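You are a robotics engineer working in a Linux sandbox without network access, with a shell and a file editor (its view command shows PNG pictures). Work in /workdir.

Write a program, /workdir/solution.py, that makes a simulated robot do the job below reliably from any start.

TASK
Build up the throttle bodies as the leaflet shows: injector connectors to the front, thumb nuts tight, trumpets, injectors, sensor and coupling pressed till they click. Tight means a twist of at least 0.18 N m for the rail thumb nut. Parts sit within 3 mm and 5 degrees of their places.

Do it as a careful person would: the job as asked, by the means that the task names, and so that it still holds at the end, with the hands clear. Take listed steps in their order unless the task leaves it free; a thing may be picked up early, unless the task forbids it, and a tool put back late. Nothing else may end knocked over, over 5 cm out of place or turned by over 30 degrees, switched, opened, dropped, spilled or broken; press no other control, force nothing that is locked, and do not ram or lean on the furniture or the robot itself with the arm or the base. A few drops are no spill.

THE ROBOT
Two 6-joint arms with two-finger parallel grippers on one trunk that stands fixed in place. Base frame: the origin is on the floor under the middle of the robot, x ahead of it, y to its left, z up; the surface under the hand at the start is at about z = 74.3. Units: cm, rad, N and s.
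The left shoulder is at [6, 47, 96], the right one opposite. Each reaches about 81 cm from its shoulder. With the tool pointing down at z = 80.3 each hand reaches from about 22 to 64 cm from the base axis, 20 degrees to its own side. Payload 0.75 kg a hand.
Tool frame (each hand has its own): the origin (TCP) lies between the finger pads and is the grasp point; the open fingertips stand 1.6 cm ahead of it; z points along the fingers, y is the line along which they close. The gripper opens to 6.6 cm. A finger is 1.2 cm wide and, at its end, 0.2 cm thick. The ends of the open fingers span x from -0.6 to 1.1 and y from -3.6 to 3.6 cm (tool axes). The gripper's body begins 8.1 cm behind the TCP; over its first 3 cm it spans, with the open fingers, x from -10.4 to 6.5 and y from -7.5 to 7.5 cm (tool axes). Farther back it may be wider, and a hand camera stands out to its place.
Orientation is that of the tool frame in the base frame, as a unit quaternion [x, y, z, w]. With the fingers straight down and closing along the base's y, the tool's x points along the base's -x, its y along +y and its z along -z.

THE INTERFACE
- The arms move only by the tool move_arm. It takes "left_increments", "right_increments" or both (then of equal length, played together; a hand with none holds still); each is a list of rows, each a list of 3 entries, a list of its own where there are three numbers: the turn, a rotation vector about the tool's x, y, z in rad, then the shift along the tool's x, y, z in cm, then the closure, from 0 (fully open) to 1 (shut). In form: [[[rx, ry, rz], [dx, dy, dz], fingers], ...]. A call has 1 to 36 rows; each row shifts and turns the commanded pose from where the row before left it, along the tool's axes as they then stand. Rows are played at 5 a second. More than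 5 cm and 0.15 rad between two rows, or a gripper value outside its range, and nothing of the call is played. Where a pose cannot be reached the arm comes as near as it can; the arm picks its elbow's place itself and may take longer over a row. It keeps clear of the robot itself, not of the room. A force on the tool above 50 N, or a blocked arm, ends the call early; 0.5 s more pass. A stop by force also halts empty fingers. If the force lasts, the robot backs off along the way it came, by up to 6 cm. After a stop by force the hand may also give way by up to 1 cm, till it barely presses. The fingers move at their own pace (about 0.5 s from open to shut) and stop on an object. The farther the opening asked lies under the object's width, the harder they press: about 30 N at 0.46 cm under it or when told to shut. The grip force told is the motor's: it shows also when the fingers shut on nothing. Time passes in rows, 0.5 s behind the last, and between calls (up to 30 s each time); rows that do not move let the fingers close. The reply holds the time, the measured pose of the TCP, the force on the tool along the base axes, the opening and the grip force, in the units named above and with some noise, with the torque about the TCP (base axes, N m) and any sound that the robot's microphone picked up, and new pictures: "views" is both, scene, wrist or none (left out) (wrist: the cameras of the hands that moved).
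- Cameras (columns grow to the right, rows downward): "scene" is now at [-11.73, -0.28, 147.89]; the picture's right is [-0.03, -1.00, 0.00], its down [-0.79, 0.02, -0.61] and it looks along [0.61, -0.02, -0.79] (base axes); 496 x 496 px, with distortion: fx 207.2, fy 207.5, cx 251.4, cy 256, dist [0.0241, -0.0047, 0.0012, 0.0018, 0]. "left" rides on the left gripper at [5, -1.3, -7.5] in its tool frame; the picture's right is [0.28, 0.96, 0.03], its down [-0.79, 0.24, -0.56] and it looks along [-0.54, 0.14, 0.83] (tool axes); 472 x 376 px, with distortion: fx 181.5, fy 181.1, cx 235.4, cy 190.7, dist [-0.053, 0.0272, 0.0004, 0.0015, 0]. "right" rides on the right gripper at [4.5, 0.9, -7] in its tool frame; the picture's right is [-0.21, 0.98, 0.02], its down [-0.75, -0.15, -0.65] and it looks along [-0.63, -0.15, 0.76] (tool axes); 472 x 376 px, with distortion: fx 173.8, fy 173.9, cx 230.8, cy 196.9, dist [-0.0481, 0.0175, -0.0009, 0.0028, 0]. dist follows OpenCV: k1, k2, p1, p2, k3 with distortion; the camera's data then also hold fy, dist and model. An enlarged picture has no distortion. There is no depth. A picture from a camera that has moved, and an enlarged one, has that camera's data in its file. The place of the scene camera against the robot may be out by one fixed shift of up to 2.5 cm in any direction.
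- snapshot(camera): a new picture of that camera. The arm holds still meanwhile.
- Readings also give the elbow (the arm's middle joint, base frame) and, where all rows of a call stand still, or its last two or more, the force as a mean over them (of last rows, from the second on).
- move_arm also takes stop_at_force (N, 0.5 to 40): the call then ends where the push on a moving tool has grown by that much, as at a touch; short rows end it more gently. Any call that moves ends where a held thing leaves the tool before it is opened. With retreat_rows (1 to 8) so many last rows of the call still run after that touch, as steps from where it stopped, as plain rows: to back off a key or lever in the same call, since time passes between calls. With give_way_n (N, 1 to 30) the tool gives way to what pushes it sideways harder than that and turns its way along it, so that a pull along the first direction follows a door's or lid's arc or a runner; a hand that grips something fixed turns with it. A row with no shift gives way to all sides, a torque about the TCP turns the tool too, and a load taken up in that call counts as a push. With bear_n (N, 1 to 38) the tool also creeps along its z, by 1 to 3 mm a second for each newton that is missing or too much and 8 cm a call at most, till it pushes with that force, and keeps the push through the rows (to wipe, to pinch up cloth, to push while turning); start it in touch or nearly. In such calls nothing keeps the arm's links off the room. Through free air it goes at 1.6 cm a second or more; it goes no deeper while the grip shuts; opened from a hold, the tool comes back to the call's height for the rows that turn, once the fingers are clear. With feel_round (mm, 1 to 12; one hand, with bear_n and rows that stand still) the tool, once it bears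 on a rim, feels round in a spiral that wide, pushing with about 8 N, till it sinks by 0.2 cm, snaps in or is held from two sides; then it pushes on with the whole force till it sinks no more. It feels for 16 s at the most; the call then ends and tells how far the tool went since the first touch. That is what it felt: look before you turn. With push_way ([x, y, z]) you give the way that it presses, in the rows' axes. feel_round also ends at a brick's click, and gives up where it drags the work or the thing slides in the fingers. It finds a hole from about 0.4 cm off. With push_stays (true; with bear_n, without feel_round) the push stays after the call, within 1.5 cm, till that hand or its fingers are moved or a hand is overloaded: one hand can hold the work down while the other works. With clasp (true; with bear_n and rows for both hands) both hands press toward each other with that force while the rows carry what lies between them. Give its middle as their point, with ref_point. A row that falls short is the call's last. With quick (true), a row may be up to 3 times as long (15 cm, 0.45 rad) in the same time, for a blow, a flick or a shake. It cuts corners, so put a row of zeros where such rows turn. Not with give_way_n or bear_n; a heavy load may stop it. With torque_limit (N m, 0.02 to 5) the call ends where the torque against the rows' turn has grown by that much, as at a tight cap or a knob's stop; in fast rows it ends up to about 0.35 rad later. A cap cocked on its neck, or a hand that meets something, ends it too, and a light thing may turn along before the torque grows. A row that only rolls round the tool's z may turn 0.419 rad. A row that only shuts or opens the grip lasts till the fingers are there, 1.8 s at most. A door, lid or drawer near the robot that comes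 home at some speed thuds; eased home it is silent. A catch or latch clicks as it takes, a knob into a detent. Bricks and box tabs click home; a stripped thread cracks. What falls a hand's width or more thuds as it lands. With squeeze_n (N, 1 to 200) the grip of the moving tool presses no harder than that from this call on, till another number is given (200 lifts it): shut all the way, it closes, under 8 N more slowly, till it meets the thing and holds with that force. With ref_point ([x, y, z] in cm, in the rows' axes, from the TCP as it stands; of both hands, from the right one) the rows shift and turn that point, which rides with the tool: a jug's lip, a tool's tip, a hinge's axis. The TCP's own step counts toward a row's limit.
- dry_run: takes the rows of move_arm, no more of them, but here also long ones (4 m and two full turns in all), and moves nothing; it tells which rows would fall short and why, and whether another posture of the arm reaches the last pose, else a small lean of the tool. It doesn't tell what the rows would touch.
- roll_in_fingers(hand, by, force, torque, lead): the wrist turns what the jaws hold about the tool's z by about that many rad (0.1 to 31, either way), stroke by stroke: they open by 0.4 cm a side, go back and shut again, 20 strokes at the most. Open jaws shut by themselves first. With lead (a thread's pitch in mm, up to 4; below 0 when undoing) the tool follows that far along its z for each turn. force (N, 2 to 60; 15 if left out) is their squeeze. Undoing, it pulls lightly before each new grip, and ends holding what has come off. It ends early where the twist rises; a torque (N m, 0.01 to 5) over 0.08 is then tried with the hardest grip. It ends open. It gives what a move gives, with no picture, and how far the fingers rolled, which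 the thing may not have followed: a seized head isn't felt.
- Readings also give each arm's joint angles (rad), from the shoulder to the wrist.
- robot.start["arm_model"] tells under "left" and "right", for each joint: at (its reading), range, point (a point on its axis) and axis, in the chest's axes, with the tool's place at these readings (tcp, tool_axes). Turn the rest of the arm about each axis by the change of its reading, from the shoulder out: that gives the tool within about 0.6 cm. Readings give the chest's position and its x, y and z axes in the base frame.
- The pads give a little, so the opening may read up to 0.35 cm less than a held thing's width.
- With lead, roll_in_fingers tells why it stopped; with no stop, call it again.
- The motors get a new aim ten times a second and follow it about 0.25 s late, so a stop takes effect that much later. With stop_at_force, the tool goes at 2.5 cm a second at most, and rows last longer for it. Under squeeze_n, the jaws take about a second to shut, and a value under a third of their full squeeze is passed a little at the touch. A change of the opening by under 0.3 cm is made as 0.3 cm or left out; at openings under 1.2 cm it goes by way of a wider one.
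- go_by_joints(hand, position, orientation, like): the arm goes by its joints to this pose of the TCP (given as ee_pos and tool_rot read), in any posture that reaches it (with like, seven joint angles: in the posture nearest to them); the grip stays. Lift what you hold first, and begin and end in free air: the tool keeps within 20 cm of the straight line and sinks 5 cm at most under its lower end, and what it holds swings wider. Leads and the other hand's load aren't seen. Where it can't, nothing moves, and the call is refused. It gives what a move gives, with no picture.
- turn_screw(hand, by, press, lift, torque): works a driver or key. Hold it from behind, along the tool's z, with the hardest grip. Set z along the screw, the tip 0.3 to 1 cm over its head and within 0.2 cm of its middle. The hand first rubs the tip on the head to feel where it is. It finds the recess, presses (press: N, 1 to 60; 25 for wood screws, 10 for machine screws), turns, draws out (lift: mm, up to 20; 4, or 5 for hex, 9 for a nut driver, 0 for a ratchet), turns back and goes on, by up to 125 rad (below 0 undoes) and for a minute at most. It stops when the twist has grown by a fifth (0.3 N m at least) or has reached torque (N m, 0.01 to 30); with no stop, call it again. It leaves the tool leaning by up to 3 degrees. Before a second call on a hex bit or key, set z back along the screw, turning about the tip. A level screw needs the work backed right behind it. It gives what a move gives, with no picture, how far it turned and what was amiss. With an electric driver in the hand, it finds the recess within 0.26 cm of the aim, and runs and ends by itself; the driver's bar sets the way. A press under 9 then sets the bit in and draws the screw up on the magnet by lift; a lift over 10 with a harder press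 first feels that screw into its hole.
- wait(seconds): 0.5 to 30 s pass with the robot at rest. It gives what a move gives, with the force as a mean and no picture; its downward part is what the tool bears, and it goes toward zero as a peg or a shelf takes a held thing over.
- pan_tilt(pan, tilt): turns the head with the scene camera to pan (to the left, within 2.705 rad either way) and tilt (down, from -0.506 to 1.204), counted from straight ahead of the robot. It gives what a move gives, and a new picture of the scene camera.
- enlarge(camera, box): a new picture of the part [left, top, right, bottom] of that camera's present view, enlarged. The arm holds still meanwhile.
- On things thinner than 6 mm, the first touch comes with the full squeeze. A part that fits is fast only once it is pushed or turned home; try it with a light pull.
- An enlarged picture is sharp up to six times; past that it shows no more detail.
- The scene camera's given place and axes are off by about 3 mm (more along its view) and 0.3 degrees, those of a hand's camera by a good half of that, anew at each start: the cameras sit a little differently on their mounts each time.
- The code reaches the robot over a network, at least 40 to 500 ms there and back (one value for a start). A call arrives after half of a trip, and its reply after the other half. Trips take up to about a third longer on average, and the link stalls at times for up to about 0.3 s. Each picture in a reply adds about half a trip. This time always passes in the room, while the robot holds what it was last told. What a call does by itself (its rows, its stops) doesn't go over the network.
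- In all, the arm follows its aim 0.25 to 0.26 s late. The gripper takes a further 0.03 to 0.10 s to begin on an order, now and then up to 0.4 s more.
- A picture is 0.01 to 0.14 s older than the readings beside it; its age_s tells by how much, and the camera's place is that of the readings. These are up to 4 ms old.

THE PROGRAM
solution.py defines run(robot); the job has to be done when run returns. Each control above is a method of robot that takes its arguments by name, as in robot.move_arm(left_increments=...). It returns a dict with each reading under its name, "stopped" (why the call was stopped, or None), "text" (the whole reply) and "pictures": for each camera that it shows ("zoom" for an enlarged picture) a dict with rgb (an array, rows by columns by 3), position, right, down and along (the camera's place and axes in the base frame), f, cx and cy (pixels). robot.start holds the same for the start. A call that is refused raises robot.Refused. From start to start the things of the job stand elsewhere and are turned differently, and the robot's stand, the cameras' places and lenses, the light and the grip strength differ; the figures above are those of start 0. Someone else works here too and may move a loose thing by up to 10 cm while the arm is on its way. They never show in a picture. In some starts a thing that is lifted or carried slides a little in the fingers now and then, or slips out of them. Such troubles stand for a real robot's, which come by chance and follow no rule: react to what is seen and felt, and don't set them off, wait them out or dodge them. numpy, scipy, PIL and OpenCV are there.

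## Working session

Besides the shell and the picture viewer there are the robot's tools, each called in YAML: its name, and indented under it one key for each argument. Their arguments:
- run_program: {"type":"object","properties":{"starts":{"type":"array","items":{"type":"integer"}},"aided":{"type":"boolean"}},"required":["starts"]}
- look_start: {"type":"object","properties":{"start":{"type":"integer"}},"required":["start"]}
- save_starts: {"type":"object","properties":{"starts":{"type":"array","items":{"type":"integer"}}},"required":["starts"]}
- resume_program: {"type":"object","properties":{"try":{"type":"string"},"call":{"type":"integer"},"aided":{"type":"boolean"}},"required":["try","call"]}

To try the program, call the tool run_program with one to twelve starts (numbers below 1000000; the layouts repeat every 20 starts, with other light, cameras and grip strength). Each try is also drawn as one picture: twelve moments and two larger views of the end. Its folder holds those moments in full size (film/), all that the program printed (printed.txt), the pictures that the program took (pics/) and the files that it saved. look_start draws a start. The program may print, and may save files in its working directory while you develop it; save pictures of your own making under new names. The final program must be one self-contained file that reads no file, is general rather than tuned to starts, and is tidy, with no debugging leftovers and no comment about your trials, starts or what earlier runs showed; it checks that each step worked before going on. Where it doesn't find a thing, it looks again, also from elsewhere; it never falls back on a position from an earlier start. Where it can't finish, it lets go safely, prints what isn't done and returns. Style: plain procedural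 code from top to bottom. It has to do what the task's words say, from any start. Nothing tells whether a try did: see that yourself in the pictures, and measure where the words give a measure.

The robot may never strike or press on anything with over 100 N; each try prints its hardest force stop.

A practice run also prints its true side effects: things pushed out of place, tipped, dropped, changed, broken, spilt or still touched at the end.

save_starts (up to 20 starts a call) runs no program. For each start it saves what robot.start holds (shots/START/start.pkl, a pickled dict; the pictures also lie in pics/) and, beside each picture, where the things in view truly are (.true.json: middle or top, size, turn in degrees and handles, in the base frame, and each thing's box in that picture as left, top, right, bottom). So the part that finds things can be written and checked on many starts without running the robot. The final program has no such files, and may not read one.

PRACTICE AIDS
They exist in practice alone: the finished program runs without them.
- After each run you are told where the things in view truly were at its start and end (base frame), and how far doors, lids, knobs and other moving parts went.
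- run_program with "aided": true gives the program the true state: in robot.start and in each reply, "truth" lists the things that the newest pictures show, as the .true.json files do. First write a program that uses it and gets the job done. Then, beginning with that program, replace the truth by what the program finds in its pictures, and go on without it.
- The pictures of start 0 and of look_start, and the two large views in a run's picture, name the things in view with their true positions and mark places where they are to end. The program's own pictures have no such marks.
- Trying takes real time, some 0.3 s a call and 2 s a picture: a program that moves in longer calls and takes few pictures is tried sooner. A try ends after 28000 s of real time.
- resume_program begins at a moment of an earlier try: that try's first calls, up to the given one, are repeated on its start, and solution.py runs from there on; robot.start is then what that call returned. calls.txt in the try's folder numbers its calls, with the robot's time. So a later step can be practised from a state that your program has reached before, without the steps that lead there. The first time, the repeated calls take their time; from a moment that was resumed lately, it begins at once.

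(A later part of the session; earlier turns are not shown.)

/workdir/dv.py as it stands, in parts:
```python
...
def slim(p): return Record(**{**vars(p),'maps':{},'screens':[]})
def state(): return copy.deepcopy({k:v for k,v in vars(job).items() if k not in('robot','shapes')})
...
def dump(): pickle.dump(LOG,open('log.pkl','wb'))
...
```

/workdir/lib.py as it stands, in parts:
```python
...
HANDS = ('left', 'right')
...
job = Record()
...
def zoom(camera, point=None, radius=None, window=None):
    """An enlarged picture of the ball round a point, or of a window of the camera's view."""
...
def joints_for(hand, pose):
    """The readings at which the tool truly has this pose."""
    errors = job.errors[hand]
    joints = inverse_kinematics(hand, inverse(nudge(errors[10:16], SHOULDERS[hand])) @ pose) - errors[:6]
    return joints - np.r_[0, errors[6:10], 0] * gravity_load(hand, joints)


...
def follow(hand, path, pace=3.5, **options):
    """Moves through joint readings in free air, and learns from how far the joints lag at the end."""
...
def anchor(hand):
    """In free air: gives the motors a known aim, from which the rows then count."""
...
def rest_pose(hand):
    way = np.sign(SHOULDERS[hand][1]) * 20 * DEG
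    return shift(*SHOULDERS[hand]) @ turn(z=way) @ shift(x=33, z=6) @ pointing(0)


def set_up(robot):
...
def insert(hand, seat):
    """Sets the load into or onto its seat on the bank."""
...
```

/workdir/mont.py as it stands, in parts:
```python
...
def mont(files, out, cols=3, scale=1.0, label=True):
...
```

```bash
cd /workdir && ls; ls runs shots | head -80; cat t2.py t20.py mont.py; df -h /workdir | tail -1; du -sh runs
```

```text
__pycache__
ba.py
build.sh
dev.py
dev2.py
dv.py
ed.py
exp.py
exp_insert.py
kin.py
lib.py
models.py
mont.py
old
pics
ref.py
runs
shots
solution.py
src
start0
t2.py
t20.py
t22.py
t23.py
t24.py
t25.py
t26.py
t30.py
tmp
tr.sh
vis.py
runs:
002_start0
003_start0
005_start0
005_start18
005_start6
006_start0
006_start18
006_start6
007_start0
007_start18
008_start0
008_start18
009_start0
009_start18
010_start18
011_start0
012_start18
013_start18
014_start18
015_start18
016_start18
017_start18
018_start18
019_start18
020_start18
021_start18
022_start18
023_start18
024_start18
025_start18
026_start18
027_start18
028_start18

shots:
0
1
10
1006
11
12
13
14
15
16
17
18
19
2
20
21
26
3
4
46
5
6
7
8
9
import json,pickle,cv2,numpy as np
def things(s):
    th={}
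    for c in ('scene','left','right'):
        for t in json.load(open(f'shots/{s}/pics/000_{c}.true.json'))['things']:
            th[(t['name'],tuple(t['centre']))]=t
    by={}
    for (n,c),t in th.items(): by.setdefault(n,[]).append(t)
    return by
if __name__=='__main__':
  L=np.array([6,47]);R=np.array([6,-47])
  def d(p): return f"{np.linalg.norm(p[:2]-L):.0f}/{np.linalg.norm(p[:2]-R):.0f}"
  for s in range(20):
    by=things(s); b=by['throttle body bank'][0]; k=b['size'][0]/30; a=np.radians(b['yaw']); c=np.array(b['centre'][:2])
    u=np.array([np.cos(a),np.sin(a)]); v=np.array([-np.sin(a),np.cos(a)])
    P=lambda x,y:c+k*(x*u+y*v)
    g=lambda n:','.join(d(np.array(t['centre'])) for t in by[n])
    print(s,'sen',g('air pressure sensor'),'>',d(P(-11.5,3)),'inj',g('green injector'),'>',d(P(-7,-3)),d(P(0,-3)),d(P(7,-3)),'rail',g('fuel rail'),'nut',g('rail thumb nut'),'>',d(P(-11.5,-3)),d(P(11.5,-3)),'cp',g('fuel coupling'),'body',d(P(-7,2)),d(P(0,2)),d(P(7,2)))
from t2 import *; from mont import mont
ims=[]
for s in range(20):
    im=np.full((230,380,3),235,np.uint8); k=3
    P=lambda p:(int(190-k*p[1]),int(230-k*(p[0]-12)))
    for sh in ((6,47),(6,-47)):
        for r,c in ((58,(150,200,150)),(68,(170,170,220))): cv2.circle(im,P(sh),r*k,c,1)
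    for n,L in things(s).items():
        for t in L:
            c=np.array(t['centre'][:2]); a=np.radians(t.get('yaw',0)); u=np.array([np.cos(a),np.sin(a)]); v=np.array([-u[1],u[0]]); sx,sy=t.get('size',[5,5])[:2]
            col={'fuel rail':(0,0,200),'trumpet seal ring':(0,120,255),'green injector':(0,160,0),'air pressure sensor':(0,200,200),'short intake trumpet':(220,0,0),'long intake trumpet':(0,170,200),'fuel coupling':(200,0,200),'rail thumb nut':(0,0,0)}.get(n,(90,90,90))
            if 'trump' in n or 'nut' in n: cv2.circle(im,P(c),int(sx/2*k),col,2)
            else: cv2.polylines(im,[np.array([P(c+i*sx/2*u+j*sy/2*v) for i,j in ((1,1),(1,-1),(-1,-1),(-1,1))])],True,col,2)
    cv2.putText(im,str(s),(3,15),0,.5,(0,0,0)); cv2.rectangle(im,(0,0),(379,229),(0,0,0)); ims.append(im)
mont(ims,'tmp/a.png',4)
import sys, cv2, numpy as np
def mont(files, out, cols=3, scale=1.0, label=True):
    ims=[]
    for f in files:
        im = cv2.imread(f) if isinstance(f,str) else f
        if scale!=1: im=cv2.resize(im,None,fx=scale,fy=scale,interpolation=cv2.INTER_CUBIC if scale>1 else cv2.INTER_AREA)
        if label and isinstance(f,str):
            im=im.copy(); cv2.putText(im,f.split('/')[-1][:-4],(3,12),0,0.42,(0,255,255),1)
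        ims.append(im)
    h=max(i.shape[0] for i in ims); w=max(i.shape[1] for i in ims)
    rows=(len(ims)+cols-1)//cols
    M=np.zeros((rows*h,min(cols,len(ims))*w,3),np.uint8)
    for k,i in enumerate(ims):
        M[(k//cols)*h:(k//cols)*h+i.shape[0],(k%cols)*w:(k%cols)*w+i.shape[1]]=i
    cv2.imwrite(out,M)
if __name__=='__main__':
    mont(sys.argv[4:],sys.argv[1],int(sys.argv[2]),float(sys.argv[3]))
/dev/vda        252G  2.2G   79G   3% /
674M	runs
```

View /workdir/start0/pics/000_scene.png

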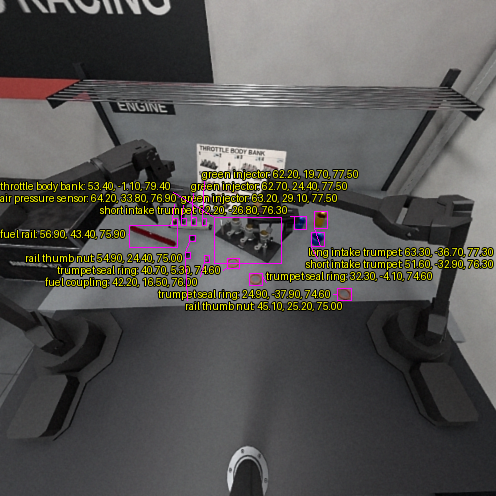

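```bash
cd /workdir; cat > t31.py <<'E'
from dv import *
o=pickle.load(open('runs/009_start18/out.pkl','rb'))
for p in o['pics'][:5]: print([ (x.shape if hasattr(x,'shape') and x.size>4 else x) for x in p])
mont([p[1][:,:,::-1] for p in o['pics'][1:5]],'tmp/a.png',2)
E
rm -f tmp/a.png; python3 t31.py
```

```text
['all', namespace(camera='scene', rgb=array([[[ 24,  28,  24],
        [ 23,  27,  23],
        [ 24,  25,  22],
        ...,
        [ 97,  97,  85],
        [ 99,  98,  87],
        [104, 103,  92]],

       [[ 25,  26,  24],
        [ 24,  24,  20],
        [ 26,  26,  21],
        ...,
        [ 78,  75,  66],
        [ 77,  75,  65],
        [ 73,  72,  60]],

       [[ 28,  26,  24],
        [ 24,  24,  21],
        [ 25,  26,  21],
        ...,
        [ 48,  48,  40],
        [ 49,  49,  40],
        [ 35,  35,  26]],

       ...,

       [[ 39,  42,  37],
        [ 42,  45,  40],
        [ 45,  45,  42],
        ...,
        [ 43,  43,  40],
        [ 45,  44,  41],
        [ 43,  43,  40]],

       [[ 38,  40,  34],
        [ 36,  38,  33],
        [ 40,  41,  36],
        ...,
        [ 43,  43,  39],
        [ 44,  44,  40],
        [ 46,  44,  40]],

       [[ 37,  37,  32],
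        [ 37,  39,  33],
        [ 41,  41,  36],
        ...,
        [ 47,  47,  44],
        [ 46,  46,  42],
        [ 47,  47,  43]]], shape=(496, 496, 3), dtype=uint8), f=342.9, middle=array([248.6, 248.2]), given=array([[  0.  ,  -0.77,   0.64, -11.45],
       [ -1.  ,  -0.  ,   0.  ,   0.01],
       [ -0.  ,  -0.64,  -0.77, 148.23],
       [  0.  ,   0.  ,   0.  ,   1.  ]]), pose=array([[  0.  ,  -0.77,   0.64, -11.45],
       [ -1.  ,  -0.  ,   0.  ,   0.01],
       [ -0.  ,  -0.64,  -0.77, 148.23],
       [  0.  ,   0.  ,   0.  ,   1.  ]]), maps={}, screens=[]), {'stopped': None, 'text': 't: 12.5\nleft_ee_pos: [36.92, 58.29, 101.85]\nleft_tool_rot: [-0.172, 0.985, 0.001, -0.002]\nleft_contact_force: [8.0, 2.9, 1.7]\nleft_torque: [0.0, 0.18, -0.07]\nleft_finger_gap: 6.59\nleft_gripper_force: 0.0\nleft_joint angles: [-0.347, -0.086, 0.0, 1.81, -0.003, 1.422, -0.002]\nleft_elbow: [9.11, 48.1, 126.38]\nright_ee_pos: [36.97, -58.19, 102.0]\nright_tool_rot: [0.172, 0.985, 0.0, -0.001]\nright_contact_force: [8.0, -2.4, 1.7]\nright_torque: [0.0, 0.17, 0.01]\nright_finger_gap: 6.59\nright_gripper_force: 0.1\nright_joint angles: [-0.347, -0.087, 0.0, 1.806, 0.0, 1.426, -0.002]\nright_elbow: [9.1, -48.1, 126.41]\nchest position: [0.02, -0.0, 95.98]\nchest axes: [[1.0, 0.0, 0.0], [0.0, 1.0, 0.0], [0.0, 0.0, 1.0]]\nhead pan, tilt: [0.0, 0.88]', 't': 12.5, 'left_ee_pos': [36.92, 58.29, 101.85], 'left_tool_rot': [-0.172, 0.985, 0.001, -0.002], 'left_contact_force': [8.0, 2.9, 1.7], 'left_torque': [0.0, 0.18, -0.07], 'left_finger_gap': 6.59, 'left_gripper_force': 0.0, 'left_joint angles': [-0.347, -0.086, 0.0, 1.81, -0.003, 1.422, -0.002], 'left_elbow': [9.11, 48.1, 126.38], 'right_ee_pos': [36.97, -58.19, 102.0], 'right_tool_rot': [0.172, 0.985, 0.0, -0.001], 'right_contact_force':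 [8.0, -2.4, 1.7], 'right_torque': [0.0, 0.17, 0.01], 'right_finger_gap': 6.59, 'right_gripper_force': 0.1, 'right_joint angles': [-0.347, -0.087, 0.0, 1.806, 0.0, 1.426, -0.002], 'right_elbow': [9.1, -48.1, 126.41], 'chest position': [0.02, -0.0, 95.98], 'chest axes': [[1.0, 0.0, 0.0], [0.0, 1.0, 0.0], [0.0, 0.0, 1.0]], 'head pan, tilt': [0.0, 0.88], 'truth': [{'name': 'trumpet seal ring', 'centre': [36.2, -4.8, 73.6], 'corners': [[34.3, -6.2, 73.2], [37.5, -6.8, 73.2], [37.9, -3.2, 73.2], [34.7, -3.0, 73.9]], 'top_z': 73.9}, {'name': 'trumpet seal ring', 'centre': [31.4, -38.0, 73.6], 'corners': [[29.2, -37.3, 73.9], [31.2, -40.4, 73.2], [33.8, -38.4, 73.9], [31.9, -35.7, 73.2]], 'top_z': 73.9}, {'name': 'trumpet seal ring', 'centre': [68.7, -22.9, 73.6], 'corners': [[66.4, -22.4, 73.2], [68.0, -25.2, 73.9], [70.9, -23.8, 73.2], [69.7, -20.8, 73.9]], 'top_z': 73.9}, {'name': 'fuel rail', 'centre': [32.9, 37.2, 74.8], 'size': [25.6, 2.0, 3.2], 'yaw': -180.0, 'tilt': 0, 'foot_top_z': [73.2, 76.4]}, {'name': 'short intake trumpet', 'centre': [59.7, -36.3, 75.2], 'size': [5.6, 5.6, 4.0], 'yaw': 104.0, 'tilt': 0, 'foot_top_z': [73.2, 77.2]}, {'name': 'green injector', 'centre': [54.9, 27.4, 76.5], 'size': [1.6, 2.7, 5.4], 'yaw': -84.0, 'tilt': 0, 'foot_top_z': [73.8, 79.2]}, {'name': 'long intake trumpet', 'centre': [56.3, -51.1, 76.3], 'size': [5.6, 5.6, 6.2], 'yaw': 95.0, 'tilt': 0, 'foot_top_z': [73.2, 79.4]}, {'name': 'green injector', 'centre': [55.4, 22.6, 76.5], 'size': [1.6, 2.7, 5.4], 'yaw': -84.0, 'tilt': 0, 'foot_top_z': [73.8, 79.2]}, {'name': 'short intake trumpet', 'centre': [54.6, -28.5, 75.2], 'size': [5.6, 5.6, 4.0], 'yaw': -63.0, 'tilt': 0, 'foot_top_z': [73.2, 77.2]}, {'name': 'green injector', 'centre': [55.9, 17.8, 76.5], 'size': [1.6, 2.7, 5.4], 'yaw':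 -84.0, 'tilt': 0, 'foot_top_z': [73.8, 79.2]}, {'name': 'air pressure sensor', 'centre': [55.0, 32.2, 75.9], 'size': [2.2, 2.2, 4.2], 'yaw': -84.0, 'tilt': 0, 'foot_top_z': [73.8, 78.0]}, {'name': 'fuel coupling', 'centre': [40.7, 29.9, 74.1], 'size': [1.8, 1.8, 3.4], 'yaw': 44.0, 'tilt': 90, 'foot_top_z': [73.2, 75.0]}, {'name': 'rail thumb nut', 'centre': [34.6, 15.2, 74.0], 'size': [2.6, 2.6, 1.5], 'yaw': 48.0, 'tilt': 0, 'foot_top_z': [73.2, 74.7]}, {'name': 'rail thumb nut', 'centre': [44.6, 13.6, 74.0], 'size': [2.6, 2.6, 1.5], 'yaw': 116.0, 'tilt': 0, 'foot_top_z': [73.2, 74.7]}], 'pictures': None}]
['tile', namespace(camera='scene', rgb=array([[[163, 163, 143],
        [164, 163, 144],
        [163, 165, 143],
        ...,
        [ 82,  84,  76],
        [ 85,  87,  78],
        [ 88,  91,  81]],

       [[162, 163, 144],
        [164, 162, 144],
        [166, 165, 145],
        ...,
        [ 85,  88,  80],
        [ 83,  85,  78],
        [ 84,  85,  78]],

       [[163, 164, 145],
        [162, 161, 142],
        [163, 162, 142],
        ...,
        [ 83,  86,  78],
        [ 81,  84,  76],
        [ 78,  82,  74]],

       ...,

       [[ 40,  38,  30],
        [ 45,  43,  35],
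        [ 47,  45,  37],
        ...,
        [ 66,  69,  63],
        [ 68,  69,  61],
        [ 65,  68,  60]],

       [[ 45,  44,  33],
        [ 48,  45,  38],
        [ 47,  46,  38],
        ...,
        [ 63,  65,  59],
        [ 64,  65,  57],
        [ 64,  65,  57]],

       [[ 43,  39,  32],
        [ 44,  41,  35],
        [ 44,  44,  37],
        ...,
        [ 60,  61,  55],
        [ 65,  66,  58],
        [ 65,  66,  59]]], shape=(496, 496, 3), dtype=uint8), f=777.1, middle=array([574.6, 236.4]), given=array([[  0.  ,  -0.77,   0.64, -11.45],
       [ -1.  ,  -0.  ,   0.  ,   0.01],
       [ -0.  ,  -0.64,  -0.77, 148.23],
       [  0.  ,   0.  ,   0.  ,   1.  ]]), pose=array([[  0.  ,  -0.77,   0.64, -11.45],
       [ -1.  ,  -0.  ,   0.  ,   0.01],
       [ -0.  ,  -0.64,  -0.77, 148.23],
       [  0.  ,   0.  ,   0.  ,   1.  ]]), maps={}, screens=[]), {'stopped': None, 'text': 't: 12.5\nleft_ee_pos: [36.92, 58.29, 101.85]\nleft_tool_rot: [-0.172, 0.985, 0.001, -0.002]\nleft_contact_force: [8.0, 2.9, 1.7]\nleft_torque: [0.0, 0.18, -0.07]\nleft_finger_gap: 6.59\nleft_gripper_force: 0.0\nleft_joint angles: [-0.347, -0.086, 0.0, 1.81, -0.003, 1.422, -0.002]\nleft_elbow: [9.11, 48.1, 126.38]\nright_ee_pos: [36.97, -58.19, 102.0]\nright_tool_rot: [0.172, 0.985, 0.0, -0.001]\nright_contact_force: [8.0, -2.4, 1.7]\nright_torque: [0.0, 0.17, 0.01]\nright_finger_gap: 6.59\nright_gripper_force: 0.1\nright_joint angles: [-0.347, -0.087, 0.0, 1.806, 0.0, 1.426, -0.002]\nright_elbow: [9.1, -48.1, 126.41]\nchest position: [0.02, -0.0, 95.98]\nchest axes: [[1.0, 0.0, 0.0], [0.0, 1.0, 0.0], [0.0, 0.0, 1.0]]\nhead pan, tilt: [0.0, 0.88]', 't': 12.5, 'left_ee_pos': [36.92, 58.29, 101.85], 'left_tool_rot': [-0.172, 0.985, 0.001, -0.002], 'left_contact_force': [8.0, 2.9,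 1.7], 'left_torque': [0.0, 0.18, -0.07], 'left_finger_gap': 6.59, 'left_gripper_force': 0.0, 'left_joint angles': [-0.347, -0.086, 0.0, 1.81, -0.003, 1.422, -0.002], 'left_elbow': [9.11, 48.1, 126.38], 'right_ee_pos': [36.97, -58.19, 102.0], 'right_tool_rot': [0.172, 0.985, 0.0, -0.001], 'right_contact_force': [8.0, -2.4, 1.7], 'right_torque': [0.0, 0.17, 0.01], 'right_finger_gap': 6.59, 'right_gripper_force': 0.1, 'right_joint angles': [-0.347, -0.087, 0.0, 1.806, 0.0, 1.426, -0.002], 'right_elbow': [9.1, -48.1, 126.41], 'chest position': [0.02, -0.0, 95.98], 'chest axes': [[1.0, 0.0, 0.0], [0.0, 1.0, 0.0], [0.0, 0.0, 1.0]], 'head pan, tilt': [0.0, 0.88], 'truth': [{'name': 'trumpet seal ring', 'centre': [36.2, -4.8, 73.6], 'corners': [[34.3, -6.2, 73.2], [37.5, -6.8, 73.2], [37.9, -3.2, 73.2], [34.7, -3.0, 73.9]], 'top_z': 73.9}, {'name': 'trumpet seal ring', 'centre': [31.4, -38.0, 73.6], 'corners': [[29.2, -37.3, 73.9], [31.2, -40.4, 73.2], [33.8, -38.4, 73.9], [31.9, -35.7, 73.2]], 'top_z': 73.9}, {'name': 'trumpet seal ring', 'centre': [68.7, -22.9, 73.6], 'corners': [[66.4, -22.4, 73.2], [68.0, -25.2, 73.9], [70.9, -23.8, 73.2], [69.7, -20.8, 73.9]], 'top_z': 73.9}, {'name': 'fuel rail', 'centre': [32.9, 37.2, 74.8], 'size': [25.6, 2.0, 3.2], 'yaw': -180.0, 'tilt': 0, 'foot_top_z': [73.2, 76.4]}, {'name': 'short intake trumpet', 'centre': [59.7, -36.3, 75.2], 'size': [5.6, 5.6, 4.0], 'yaw': 104.0, 'tilt': 0, 'foot_top_z': [73.2, 77.2]}, {'name': 'green injector', 'centre': [54.9, 27.4, 76.5], 'size': [1.6, 2.7, 5.4], 'yaw': -84.0, 'tilt': 0, 'foot_top_z': [73.8, 79.2]}, {'name': 'long intake trumpet', 'centre': [56.3, -51.1, 76.3], 'size': [5.6, 5.6, 6.2], 'yaw': 95.0, 'tilt': 0, 'foot_top_z': [73.2, 79.4]}, {'name': 'green injector', 'centre': [55.4, 22.6, 76.5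], 'size': [1.6, 2.7, 5.4], 'yaw': -84.0, 'tilt': 0, 'foot_top_z': [73.8, 79.2]}, {'name': 'short intake trumpet', 'centre': [54.6, -28.5, 75.2], 'size': [5.6, 5.6, 4.0], 'yaw': -63.0, 'tilt': 0, 'foot_top_z': [73.2, 77.2]}, {'name': 'green injector', 'centre': [55.9, 17.8, 76.5], 'size': [1.6, 2.7, 5.4], 'yaw': -84.0, 'tilt': 0, 'foot_top_z': [73.8, 79.2]}, {'name': 'air pressure sensor', 'centre': [55.0, 32.2, 75.9], 'size': [2.2, 2.2, 4.2], 'yaw': -84.0, 'tilt': 0, 'foot_top_z': [73.8, 78.0]}, {'name': 'fuel coupling', 'centre': [40.7, 29.9, 74.1], 'size': [1.8, 1.8, 3.4], 'yaw': 44.0, 'tilt': 90, 'foot_top_z': [73.2, 75.0]}, {'name': 'rail thumb nut', 'centre': [34.6, 15.2, 74.0], 'size': [2.6, 2.6, 1.5], 'yaw': 48.0, 'tilt': 0, 'foot_top_z': [73.2, 74.7]}, {'name': 'rail thumb nut', 'centre': [44.6, 13.6, 74.0], 'size': [2.6, 2.6, 1.5], 'yaw': 116.0, 'tilt': 0, 'foot_top_z': [73.2, 74.7]}], 'pictures': None}]
['tile', namespace(camera='scene', rgb=array([[[ 99, 100,  90],
        [ 99, 101,  93],
        [ 93,  96,  87],
        ...,
        [ 69,  69,  64],
        [ 72,  73,  66],
        [ 70,  73,  66]],

       [[ 97,  96,  87],
        [ 98,  99,  90],
        [ 93,  96,  87],
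        ...,
        [ 69,  71,  66],
        [ 70,  71,  65],
        [ 65,  69,  61]],

       [[ 97,  98,  91],
        [ 97,  99,  91],
        [ 96,  98,  90],
        ...,
        [ 68,  70,  65],
        [ 73,  76,  68],
        [ 70,  72,  66]],

       ...,

       [[ 52,  52,  48],
        [ 52,  53,  47],
        [ 53,  53,  49],
        ...,
        [ 55,  54,  49],
        [ 57,  58,  51],
        [ 51,  53,  47]],

       [[ 52,  53,  49],
        [ 54,  55,  49],
        [ 56,  56,  50],
        ...,
        [ 55,  53,  48],
        [ 55,  55,  48],
        [ 53,  55,  48]],

       [[ 55,  52,  49],
        [ 59,  57,  51],
        [ 58,  58,  52],
        ...,
        [ 51,  51,  45],
        [ 51,  53,  47],
        [ 55,  55,  50]]], shape=(496, 496, 3), dtype=uint8), f=843.1, middle=array([247.7, 235. ]), given=array([[  0.  ,  -0.77,   0.64, -11.45],
       [ -1.  ,  -0.  ,   0.  ,   0.01],
       [ -0.  ,  -0.64,  -0.77, 148.23],
       [  0.  ,   0.  ,   0.  ,   1.  ]]), pose=array([[  0.  ,  -0.77,   0.64, -11.45],
       [ -1.  ,  -0.  ,   0.  ,   0.01],
       [ -0.  ,  -0.64,  -0.77, 148.23],
       [  0.  ,   0.  ,   0.  ,   1.  ]]), maps={}, screens=[]), {'stopped': None, 'text': 't: 12.5\nleft_ee_pos: [36.92, 58.29, 101.85]\nleft_tool_rot: [-0.172, 0.985, 0.001, -0.002]\nleft_contact_force: [8.0, 2.9, 1.7]\nleft_torque: [0.0, 0.18, -0.07]\nleft_finger_gap: 6.59\nleft_gripper_force: 0.0\nleft_joint angles: [-0.347, -0.086, 0.0, 1.81, -0.003, 1.422, -0.002]\nleft_elbow: [9.11, 48.1, 126.38]\nright_ee_pos: [36.97, -58.19, 102.0]\nright_tool_rot: [0.172, 0.985, 0.0, -0.001]\nright_contact_force: [8.0, -2.4, 1.7]\nright_torque: [0.0, 0.17, 0.01]\nright_finger_gap: 6.59\nright_gripper_force: 0.1\nright_joint angles: [-0.347, -0.087, 0.0, 1.806, 0.0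, 1.426, -0.002]\nright_elbow: [9.1, -48.1, 126.41]\nchest position: [0.02, -0.0, 95.98]\nchest axes: [[1.0, 0.0, 0.0], [0.0, 1.0, 0.0], [0.0, 0.0, 1.0]]\nhead pan, tilt: [0.0, 0.88]', 't': 12.5, 'left_ee_pos': [36.92, 58.29, 101.85], 'left_tool_rot': [-0.172, 0.985, 0.001, -0.002], 'left_contact_force': [8.0, 2.9, 1.7], 'left_torque': [0.0, 0.18, -0.07], 'left_finger_gap': 6.59, 'left_gripper_force': 0.0, 'left_joint angles': [-0.347, -0.086, 0.0, 1.81, -0.003, 1.422, -0.002], 'left_elbow': [9.11, 48.1, 126.38], 'right_ee_pos': [36.97, -58.19, 102.0], 'right_tool_rot': [0.172, 0.985, 0.0, -0.001], 'right_contact_force': [8.0, -2.4, 1.7], 'right_torque': [0.0, 0.17, 0.01], 'right_finger_gap': 6.59, 'right_gripper_force': 0.1, 'right_joint angles': [-0.347, -0.087, 0.0, 1.806, 0.0, 1.426, -0.002], 'right_elbow': [9.1, -48.1, 126.41], 'chest position': [0.02, -0.0, 95.98], 'chest axes': [[1.0, 0.0, 0.0], [0.0, 1.0, 0.0], [0.0, 0.0, 1.0]], 'head pan, tilt': [0.0, 0.88], 'truth': [{'name': 'trumpet seal ring', 'centre': [36.2, -4.8, 73.6], 'corners': [[34.3, -6.2, 73.2], [37.5, -6.8, 73.2], [37.9, -3.2, 73.2], [34.7, -3.0, 73.9]], 'top_z': 73.9}, {'name': 'trumpet seal ring', 'centre': [31.4, -38.0, 73.6], 'corners': [[29.2, -37.3, 73.9], [31.2, -40.4, 73.2], [33.8, -38.4, 73.9], [31.9, -35.7, 73.2]], 'top_z': 73.9}, {'name': 'trumpet seal ring', 'centre': [68.7, -22.9, 73.6], 'corners': [[66.4, -22.4, 73.2], [68.0, -25.2, 73.9], [70.9, -23.8, 73.2], [69.7, -20.8, 73.9]], 'top_z': 73.9}, {'name': 'fuel rail', 'centre': [32.9, 37.2, 74.8], 'size': [25.6, 2.0, 3.2], 'yaw': -180.0, 'tilt': 0, 'foot_top_z': [73.2, 76.4]}, {'name': 'short intake trumpet', 'centre': [59.7, -36.3, 75.2], 'size': [5.6, 5.6, 4.0], 'yaw': 104.0, 'tilt': 0, 'foot_top_z': [73.2, 77.2]}, {'name': 'green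 injector', 'centre': [54.9, 27.4, 76.5], 'size': [1.6, 2.7, 5.4], 'yaw': -84.0, 'tilt': 0, 'foot_top_z': [73.8, 79.2]}, {'name': 'long intake trumpet', 'centre': [56.3, -51.1, 76.3], 'size': [5.6, 5.6, 6.2], 'yaw': 95.0, 'tilt': 0, 'foot_top_z': [73.2, 79.4]}, {'name': 'green injector', 'centre': [55.4, 22.6, 76.5], 'size': [1.6, 2.7, 5.4], 'yaw': -84.0, 'tilt': 0, 'foot_top_z': [73.8, 79.2]}, {'name': 'short intake trumpet', 'centre': [54.6, -28.5, 75.2], 'size': [5.6, 5.6, 4.0], 'yaw': -63.0, 'tilt': 0, 'foot_top_z': [73.2, 77.2]}, {'name': 'green injector', 'centre': [55.9, 17.8, 76.5], 'size': [1.6, 2.7, 5.4], 'yaw': -84.0, 'tilt': 0, 'foot_top_z': [73.8, 79.2]}, {'name': 'air pressure sensor', 'centre': [55.0, 32.2, 75.9], 'size': [2.2, 2.2, 4.2], 'yaw': -84.0, 'tilt': 0, 'foot_top_z': [73.8, 78.0]}, {'name': 'fuel coupling', 'centre': [40.7, 29.9, 74.1], 'size': [1.8, 1.8, 3.4], 'yaw': 44.0, 'tilt': 90, 'foot_top_z': [73.2, 75.0]}, {'name': 'rail thumb nut', 'centre': [34.6, 15.2, 74.0], 'size': [2.6, 2.6, 1.5], 'yaw': 48.0, 'tilt': 0, 'foot_top_z': [73.2, 74.7]}, {'name': 'rail thumb nut', 'centre': [44.6, 13.6, 74.0], 'size': [2.6, 2.6, 1.5], 'yaw': 116.0, 'tilt': 0, 'foot_top_z': [73.2, 74.7]}], 'pictures': None}]
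['tile', namespace(camera='scene', rgb=array([[[188, 189, 162],
        [190, 192, 162],
        [191, 189, 161],
        ...,
        [124, 129, 112],
        [117, 123, 104],
        [117, 123, 106]],

       [[190, 191, 164],
        [192, 192, 163],
        [197, 197, 168],
        ...,
        [122, 126, 109],
        [121, 128, 107],
        [125, 131, 112]],

       [[188, 191, 163],
        [192, 193, 165],
        [193, 195, 165],
        ...,
        [126, 129, 111],
        [126, 131, 112],
        [129, 132, 114]],

       ...,

       [[ 67,  69,  61],
        [ 66,  68,  62],
        [ 67,  68,  61],
        ...,
        [ 33,  34,  28],
        [ 38,  37,  31],
        [ 35,  35,  31]],

       [[ 64,  64,  59],
        [ 67,  69,  61],
        [ 67,  68,  59],
        ...,
        [ 36,  34,  31],
        [ 39,  36,  32],
        [ 35,  33,  30]],

       [[ 69,  70,  63],
        [ 68,  72,  64],
        [ 67,  70,  62],
        ...,
        [ 35,  33,  30],
        [ 35,  34,  29],
        [ 31,  30,  25]]], shape=(496, 496, 3), dtype=uint8), f=777.1, middle=array([-77.8, 235.7]), given=array([[  0.  ,  -0.77,   0.64, -11.45],
       [ -1.  ,  -0.  ,   0.  ,   0.01],
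       [ -0.  ,  -0.64,  -0.77, 148.23],
       [  0.  ,   0.  ,   0.  ,   1.  ]]), pose=array([[  0.  ,  -0.77,   0.64, -11.45],
       [ -1.  ,  -0.  ,   0.  ,   0.01],
       [ -0.  ,  -0.64,  -0.77, 148.23],
       [  0.  ,   0.  ,   0.  ,   1.  ]]), maps={}, screens=[]), {'stopped': None, 'text': 't: 12.5\nleft_ee_pos: [36.92, 58.29, 101.85]\nleft_tool_rot: [-0.172, 0.985, 0.001, -0.002]\nleft_contact_force: [8.0, 2.9, 1.7]\nleft_torque: [0.0, 0.18, -0.07]\nleft_finger_gap: 6.59\nleft_gripper_force: 0.0\nleft_joint angles: [-0.347, -0.086, 0.0, 1.81, -0.003, 1.422, -0.002]\nleft_elbow: [9.11, 48.1, 126.38]\nright_ee_pos: [36.97, -58.19, 102.0]\nright_tool_rot: [0.172, 0.985, 0.0, -0.001]\nright_contact_force: [8.0, -2.4, 1.7]\nright_torque: [0.0, 0.17, 0.01]\nright_finger_gap: 6.59\nright_gripper_force: 0.1\nright_joint angles: [-0.347, -0.087, 0.0, 1.806, 0.0, 1.426, -0.002]\nright_elbow: [9.1, -48.1, 126.41]\nchest position: [0.02, -0.0, 95.98]\nchest axes: [[1.0, 0.0, 0.0], [0.0, 1.0, 0.0], [0.0, 0.0, 1.0]]\nhead pan, tilt: [0.0, 0.88]', 't': 12.5, 'left_ee_pos': [36.92, 58.29, 101.85], 'left_tool_rot': [-0.172, 0.985, 0.001, -0.002], 'left_contact_force': [8.0, 2.9, 1.7], 'left_torque': [0.0, 0.18, -0.07], 'left_finger_gap': 6.59, 'left_gripper_force': 0.0, 'left_joint angles': [-0.347, -0.086, 0.0, 1.81, -0.003, 1.422, -0.002], 'left_elbow': [9.11, 48.1, 126.38], 'right_ee_pos': [36.97, -58.19, 102.0], 'right_tool_rot': [0.172, 0.985, 0.0, -0.001], 'right_contact_force': [8.0, -2.4, 1.7], 'right_torque': [0.0, 0.17, 0.01], 'right_finger_gap': 6.59, 'right_gripper_force': 0.1, 'right_joint angles': [-0.347, -0.087, 0.0, 1.806, 0.0, 1.426, -0.002], 'right_elbow': [9.1, -48.1, 126.41], 'chest position': [0.02, -0.0, 95.98], 'chest axes': [[1.0, 0.0, 0.0], [0.0, 1.0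, 0.0], [0.0, 0.0, 1.0]], 'head pan, tilt': [0.0, 0.88], 'truth': [{'name': 'trumpet seal ring', 'centre': [36.2, -4.8, 73.6], 'corners': [[34.3, -6.2, 73.2], [37.5, -6.8, 73.2], [37.9, -3.2, 73.2], [34.7, -3.0, 73.9]], 'top_z': 73.9}, {'name': 'trumpet seal ring', 'centre': [31.4, -38.0, 73.6], 'corners': [[29.2, -37.3, 73.9], [31.2, -40.4, 73.2], [33.8, -38.4, 73.9], [31.9, -35.7, 73.2]], 'top_z': 73.9}, {'name': 'trumpet seal ring', 'centre': [68.7, -22.9, 73.6], 'corners': [[66.4, -22.4, 73.2], [68.0, -25.2, 73.9], [70.9, -23.8, 73.2], [69.7, -20.8, 73.9]], 'top_z': 73.9}, {'name': 'fuel rail', 'centre': [32.9, 37.2, 74.8], 'size': [25.6, 2.0, 3.2], 'yaw': -180.0, 'tilt': 0, 'foot_top_z': [73.2, 76.4]}, {'name': 'short intake trumpet', 'centre': [59.7, -36.3, 75.2], 'size': [5.6, 5.6, 4.0], 'yaw': 104.0, 'tilt': 0, 'foot_top_z': [73.2, 77.2]}, {'name': 'green injector', 'centre': [54.9, 27.4, 76.5], 'size': [1.6, 2.7, 5.4], 'yaw': -84.0, 'tilt': 0, 'foot_top_z': [73.8, 79.2]}, {'name': 'long intake trumpet', 'centre': [56.3, -51.1, 76.3], 'size': [5.6, 5.6, 6.2], 'yaw': 95.0, 'tilt': 0, 'foot_top_z': [73.2, 79.4]}, {'name': 'green injector', 'centre': [55.4, 22.6, 76.5], 'size': [1.6, 2.7, 5.4], 'yaw': -84.0, 'tilt': 0, 'foot_top_z': [73.8, 79.2]}, {'name': 'short intake trumpet', 'centre': [54.6, -28.5, 75.2], 'size': [5.6, 5.6, 4.0], 'yaw': -63.0, 'tilt': 0, 'foot_top_z': [73.2, 77.2]}, {'name': 'green injector', 'centre': [55.9, 17.8, 76.5], 'size': [1.6, 2.7, 5.4], 'yaw': -84.0, 'tilt': 0, 'foot_top_z': [73.8, 79.2]}, {'name': 'air pressure sensor', 'centre': [55.0, 32.2, 75.9], 'size': [2.2, 2.2, 4.2], 'yaw': -84.0, 'tilt': 0, 'foot_top_z': [73.8, 78.0]}, {'name': 'fuel coupling', 'centre': [40.7, 29.9, 74.1], 'size': [1.8, 1.8, 3.4], 'yaw': 44.0, 'tilt': 90, 'foot_top_z':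 [73.2, 75.0]}, {'name': 'rail thumb nut', 'centre': [34.6, 15.2, 74.0], 'size': [2.6, 2.6, 1.5], 'yaw': 48.0, 'tilt': 0, 'foot_top_z': [73.2, 74.7]}, {'name': 'rail thumb nut', 'centre': [44.6, 13.6, 74.0], 'size': [2.6, 2.6, 1.5], 'yaw': 116.0, 'tilt': 0, 'foot_top_z': [73.2, 74.7]}], 'pictures': None}]
['leaf', namespace(camera='scene', rgb=array([[[101, 104,  96],
        [ 91,  92,  85],
        [ 93,  96,  88],
        ...,
        [ 96,  99,  89],
        [ 94,  99,  89],
        [ 96,  99,  88]],

       [[ 89,  92,  82],
        [ 92,  96,  88],
        [ 92,  96,  86],
        ...,
        [ 96, 101,  90],
        [ 98, 102,  92],
        [ 97, 100,  91]],

       [[ 94,  96,  87],
        [ 96,  97,  91],
        [ 94,  97,  88],
        ...,
        [ 96, 100,  89],
        [ 97, 100,  90],
        [ 96,  99,  90]],

       ...,

       [[104, 108,  98],
        [102, 106,  97],
        [ 98, 101,  91],
        ...,
        [ 99, 105,  93],
        [ 99, 104,  93],
        [ 98, 100,  90]],

       [[102, 107,  96],
        [ 99, 104,  94],
        [ 98, 103,  92],
        ...,
        [ 96, 102,  90],
        [ 98, 103,  93],
        [ 96, 100,  90]],

       [[106, 107,  99],
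        [ 98, 103,  94],
        [ 99, 103,  92],
        ...,
        [ 94, 101,  90],
        [ 97, 102,  92],
        [ 96,  99,  90]]], shape=(496, 496, 3), dtype=uint8), f=1127.2, middle=array([186.1, 593.3]), given=array([[  0.  ,  -0.77,   0.64, -11.45],
       [ -1.  ,  -0.  ,   0.  ,   0.01],
       [ -0.  ,  -0.64,  -0.77, 148.23],
       [  0.  ,   0.  ,   0.  ,   1.  ]]), pose=array([[  0.  ,  -0.77,   0.64, -11.45],
       [ -1.  ,  -0.  ,   0.  ,   0.01],
       [ -0.  ,  -0.64,  -0.77, 148.23],
       [  0.  ,   0.  ,   0.  ,   1.  ]]), maps={}, screens=[]), {'stopped': None, 'text': 't: 12.5\nleft_ee_pos: [36.92, 58.29, 101.85]\nleft_tool_rot: [-0.172, 0.985, 0.001, -0.002]\nleft_contact_force: [8.0, 2.9, 1.7]\nleft_torque: [0.0, 0.18, -0.07]\nleft_finger_gap: 6.59\nleft_gripper_force: 0.0\nleft_joint angles: [-0.347, -0.086, 0.0, 1.81, -0.003, 1.422, -0.002]\nleft_elbow: [9.11, 48.1, 126.38]\nright_ee_pos: [36.97, -58.19, 102.0]\nright_tool_rot: [0.172, 0.985, 0.0, -0.001]\nright_contact_force: [8.0, -2.4, 1.7]\nright_torque: [0.0, 0.17, 0.01]\nright_finger_gap: 6.59\nright_gripper_force: 0.1\nright_joint angles: [-0.347, -0.087, 0.0, 1.806, 0.0, 1.426, -0.002]\nright_elbow: [9.1, -48.1, 126.41]\nchest position: [0.02, -0.0, 95.98]\nchest axes: [[1.0, 0.0, 0.0], [0.0, 1.0, 0.0], [0.0, 0.0, 1.0]]\nhead pan, tilt: [0.0, 0.88]', 't': 12.5, 'left_ee_pos': [36.92, 58.29, 101.85], 'left_tool_rot': [-0.172, 0.985, 0.001, -0.002], 'left_contact_force': [8.0, 2.9, 1.7], 'left_torque': [0.0, 0.18, -0.07], 'left_finger_gap': 6.59, 'left_gripper_force': 0.0, 'left_joint angles': [-0.347, -0.086, 0.0, 1.81, -0.003, 1.422, -0.002], 'left_elbow': [9.11, 48.1, 126.38], 'right_ee_pos': [36.97, -58.19, 102.0], 'right_tool_rot': [0.172, 0.985, 0.0, -0.001], 'right_contact_force':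 [8.0, -2.4, 1.7], 'right_torque': [0.0, 0.17, 0.01], 'right_finger_gap': 6.59, 'right_gripper_force': 0.1, 'right_joint angles': [-0.347, -0.087, 0.0, 1.806, 0.0, 1.426, -0.002], 'right_elbow': [9.1, -48.1, 126.41], 'chest position': [0.02, -0.0, 95.98], 'chest axes': [[1.0, 0.0, 0.0], [0.0, 1.0, 0.0], [0.0, 0.0, 1.0]], 'head pan, tilt': [0.0, 0.88], 'truth': [{'name': 'trumpet seal ring', 'centre': [36.2, -4.8, 73.6], 'corners': [[34.3, -6.2, 73.2], [37.5, -6.8, 73.2], [37.9, -3.2, 73.2], [34.7, -3.0, 73.9]], 'top_z': 73.9}, {'name': 'trumpet seal ring', 'centre': [31.4, -38.0, 73.6], 'corners': [[29.2, -37.3, 73.9], [31.2, -40.4, 73.2], [33.8, -38.4, 73.9], [31.9, -35.7, 73.2]], 'top_z': 73.9}, {'name': 'trumpet seal ring', 'centre': [68.7, -22.9, 73.6], 'corners': [[66.4, -22.4, 73.2], [68.0, -25.2, 73.9], [70.9, -23.8, 73.2], [69.7, -20.8, 73.9]], 'top_z': 73.9}, {'name': 'fuel rail', 'centre': [32.9, 37.2, 74.8], 'size': [25.6, 2.0, 3.2], 'yaw': -180.0, 'tilt': 0, 'foot_top_z': [73.2, 76.4]}, {'name': 'short intake trumpet', 'centre': [59.7, -36.3, 75.2], 'size': [5.6, 5.6, 4.0], 'yaw': 104.0, 'tilt': 0, 'foot_top_z': [73.2, 77.2]}, {'name': 'green injector', 'centre': [54.9, 27.4, 76.5], 'size': [1.6, 2.7, 5.4], 'yaw': -84.0, 'tilt': 0, 'foot_top_z': [73.8, 79.2]}, {'name': 'long intake trumpet', 'centre': [56.3, -51.1, 76.3], 'size': [5.6, 5.6, 6.2], 'yaw': 95.0, 'tilt': 0, 'foot_top_z': [73.2, 79.4]}, {'name': 'green injector', 'centre': [55.4, 22.6, 76.5], 'size': [1.6, 2.7, 5.4], 'yaw': -84.0, 'tilt': 0, 'foot_top_z': [73.8, 79.2]}, {'name': 'short intake trumpet', 'centre': [54.6, -28.5, 75.2], 'size': [5.6, 5.6, 4.0], 'yaw': -63.0, 'tilt': 0, 'foot_top_z': [73.2, 77.2]}, {'name': 'green injector', 'centre': [55.9, 17.8, 76.5], 'size': [1.6, 2.7, 5.4], 'yaw':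 -84.0, 'tilt': 0, 'foot_top_z': [73.8, 79.2]}, {'name': 'air pressure sensor', 'centre': [55.0, 32.2, 75.9], 'size': [2.2, 2.2, 4.2], 'yaw': -84.0, 'tilt': 0, 'foot_top_z': [73.8, 78.0]}, {'name': 'fuel coupling', 'centre': [40.7, 29.9, 74.1], 'size': [1.8, 1.8, 3.4], 'yaw': 44.0, 'tilt': 90, 'foot_top_z': [73.2, 75.0]}, {'name': 'rail thumb nut', 'centre': [34.6, 15.2, 74.0], 'size': [2.6, 2.6, 1.5], 'yaw': 48.0, 'tilt': 0, 'foot_top_z': [73.2, 74.7]}, {'name': 'rail thumb nut', 'centre': [44.6, 13.6, 74.0], 'size': [2.6, 2.6, 1.5], 'yaw': 116.0, 'tilt': 0, 'foot_top_z': [73.2, 74.7]}], 'pictures': None}]Traceback (most recent call last):
  File "/workdir/t31.py", line 4, in <module>
    mont([p[1][:,:,::-1] for p in o['pics'][1:5]],'tmp/a.png',2)
          ~~~~^^^^^^^^^^
TypeError: 'types.SimpleNamespace' object is not subscriptable
```

View /workdir/tmp/a.png

```text
The path /workdir/tmp/a.png does not exist. Please provide a valid path.
```

```bash
cd /workdir && cat > solution.py <<'E'
import sys; sys.path.insert(0,'/workdir')
from dv import *
def run(robot):
    set_up(robot)
    for h in HANDS:
        anchor(h); follow(h,[joints_for(h,rest_pose(h))])
    r=robot.pan_tilt(pan=0,tilt=0.88); job.lenses['scene']=r['pictures']['scene']; truth=r['truth']
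    tiles=[slim(zoom('scene',(48,y,74),28)) for y in (40,0,-40)]
    fine=[slim(zoom('scene',(x,y,76),10)) for x in (34,60) for y in (48,24,0,-24,-48)]
    leaf=slim(zoom('scene',(80,-4,84),24))
    pickle.dump(dict(state=state(),truth=truth,tiles=tiles,fine=fine,leaf=leaf),open('out.pkl','wb'))
    robot.pan_tilt(pan=2.5,tilt=0)
E
```

```text
(no output)
```

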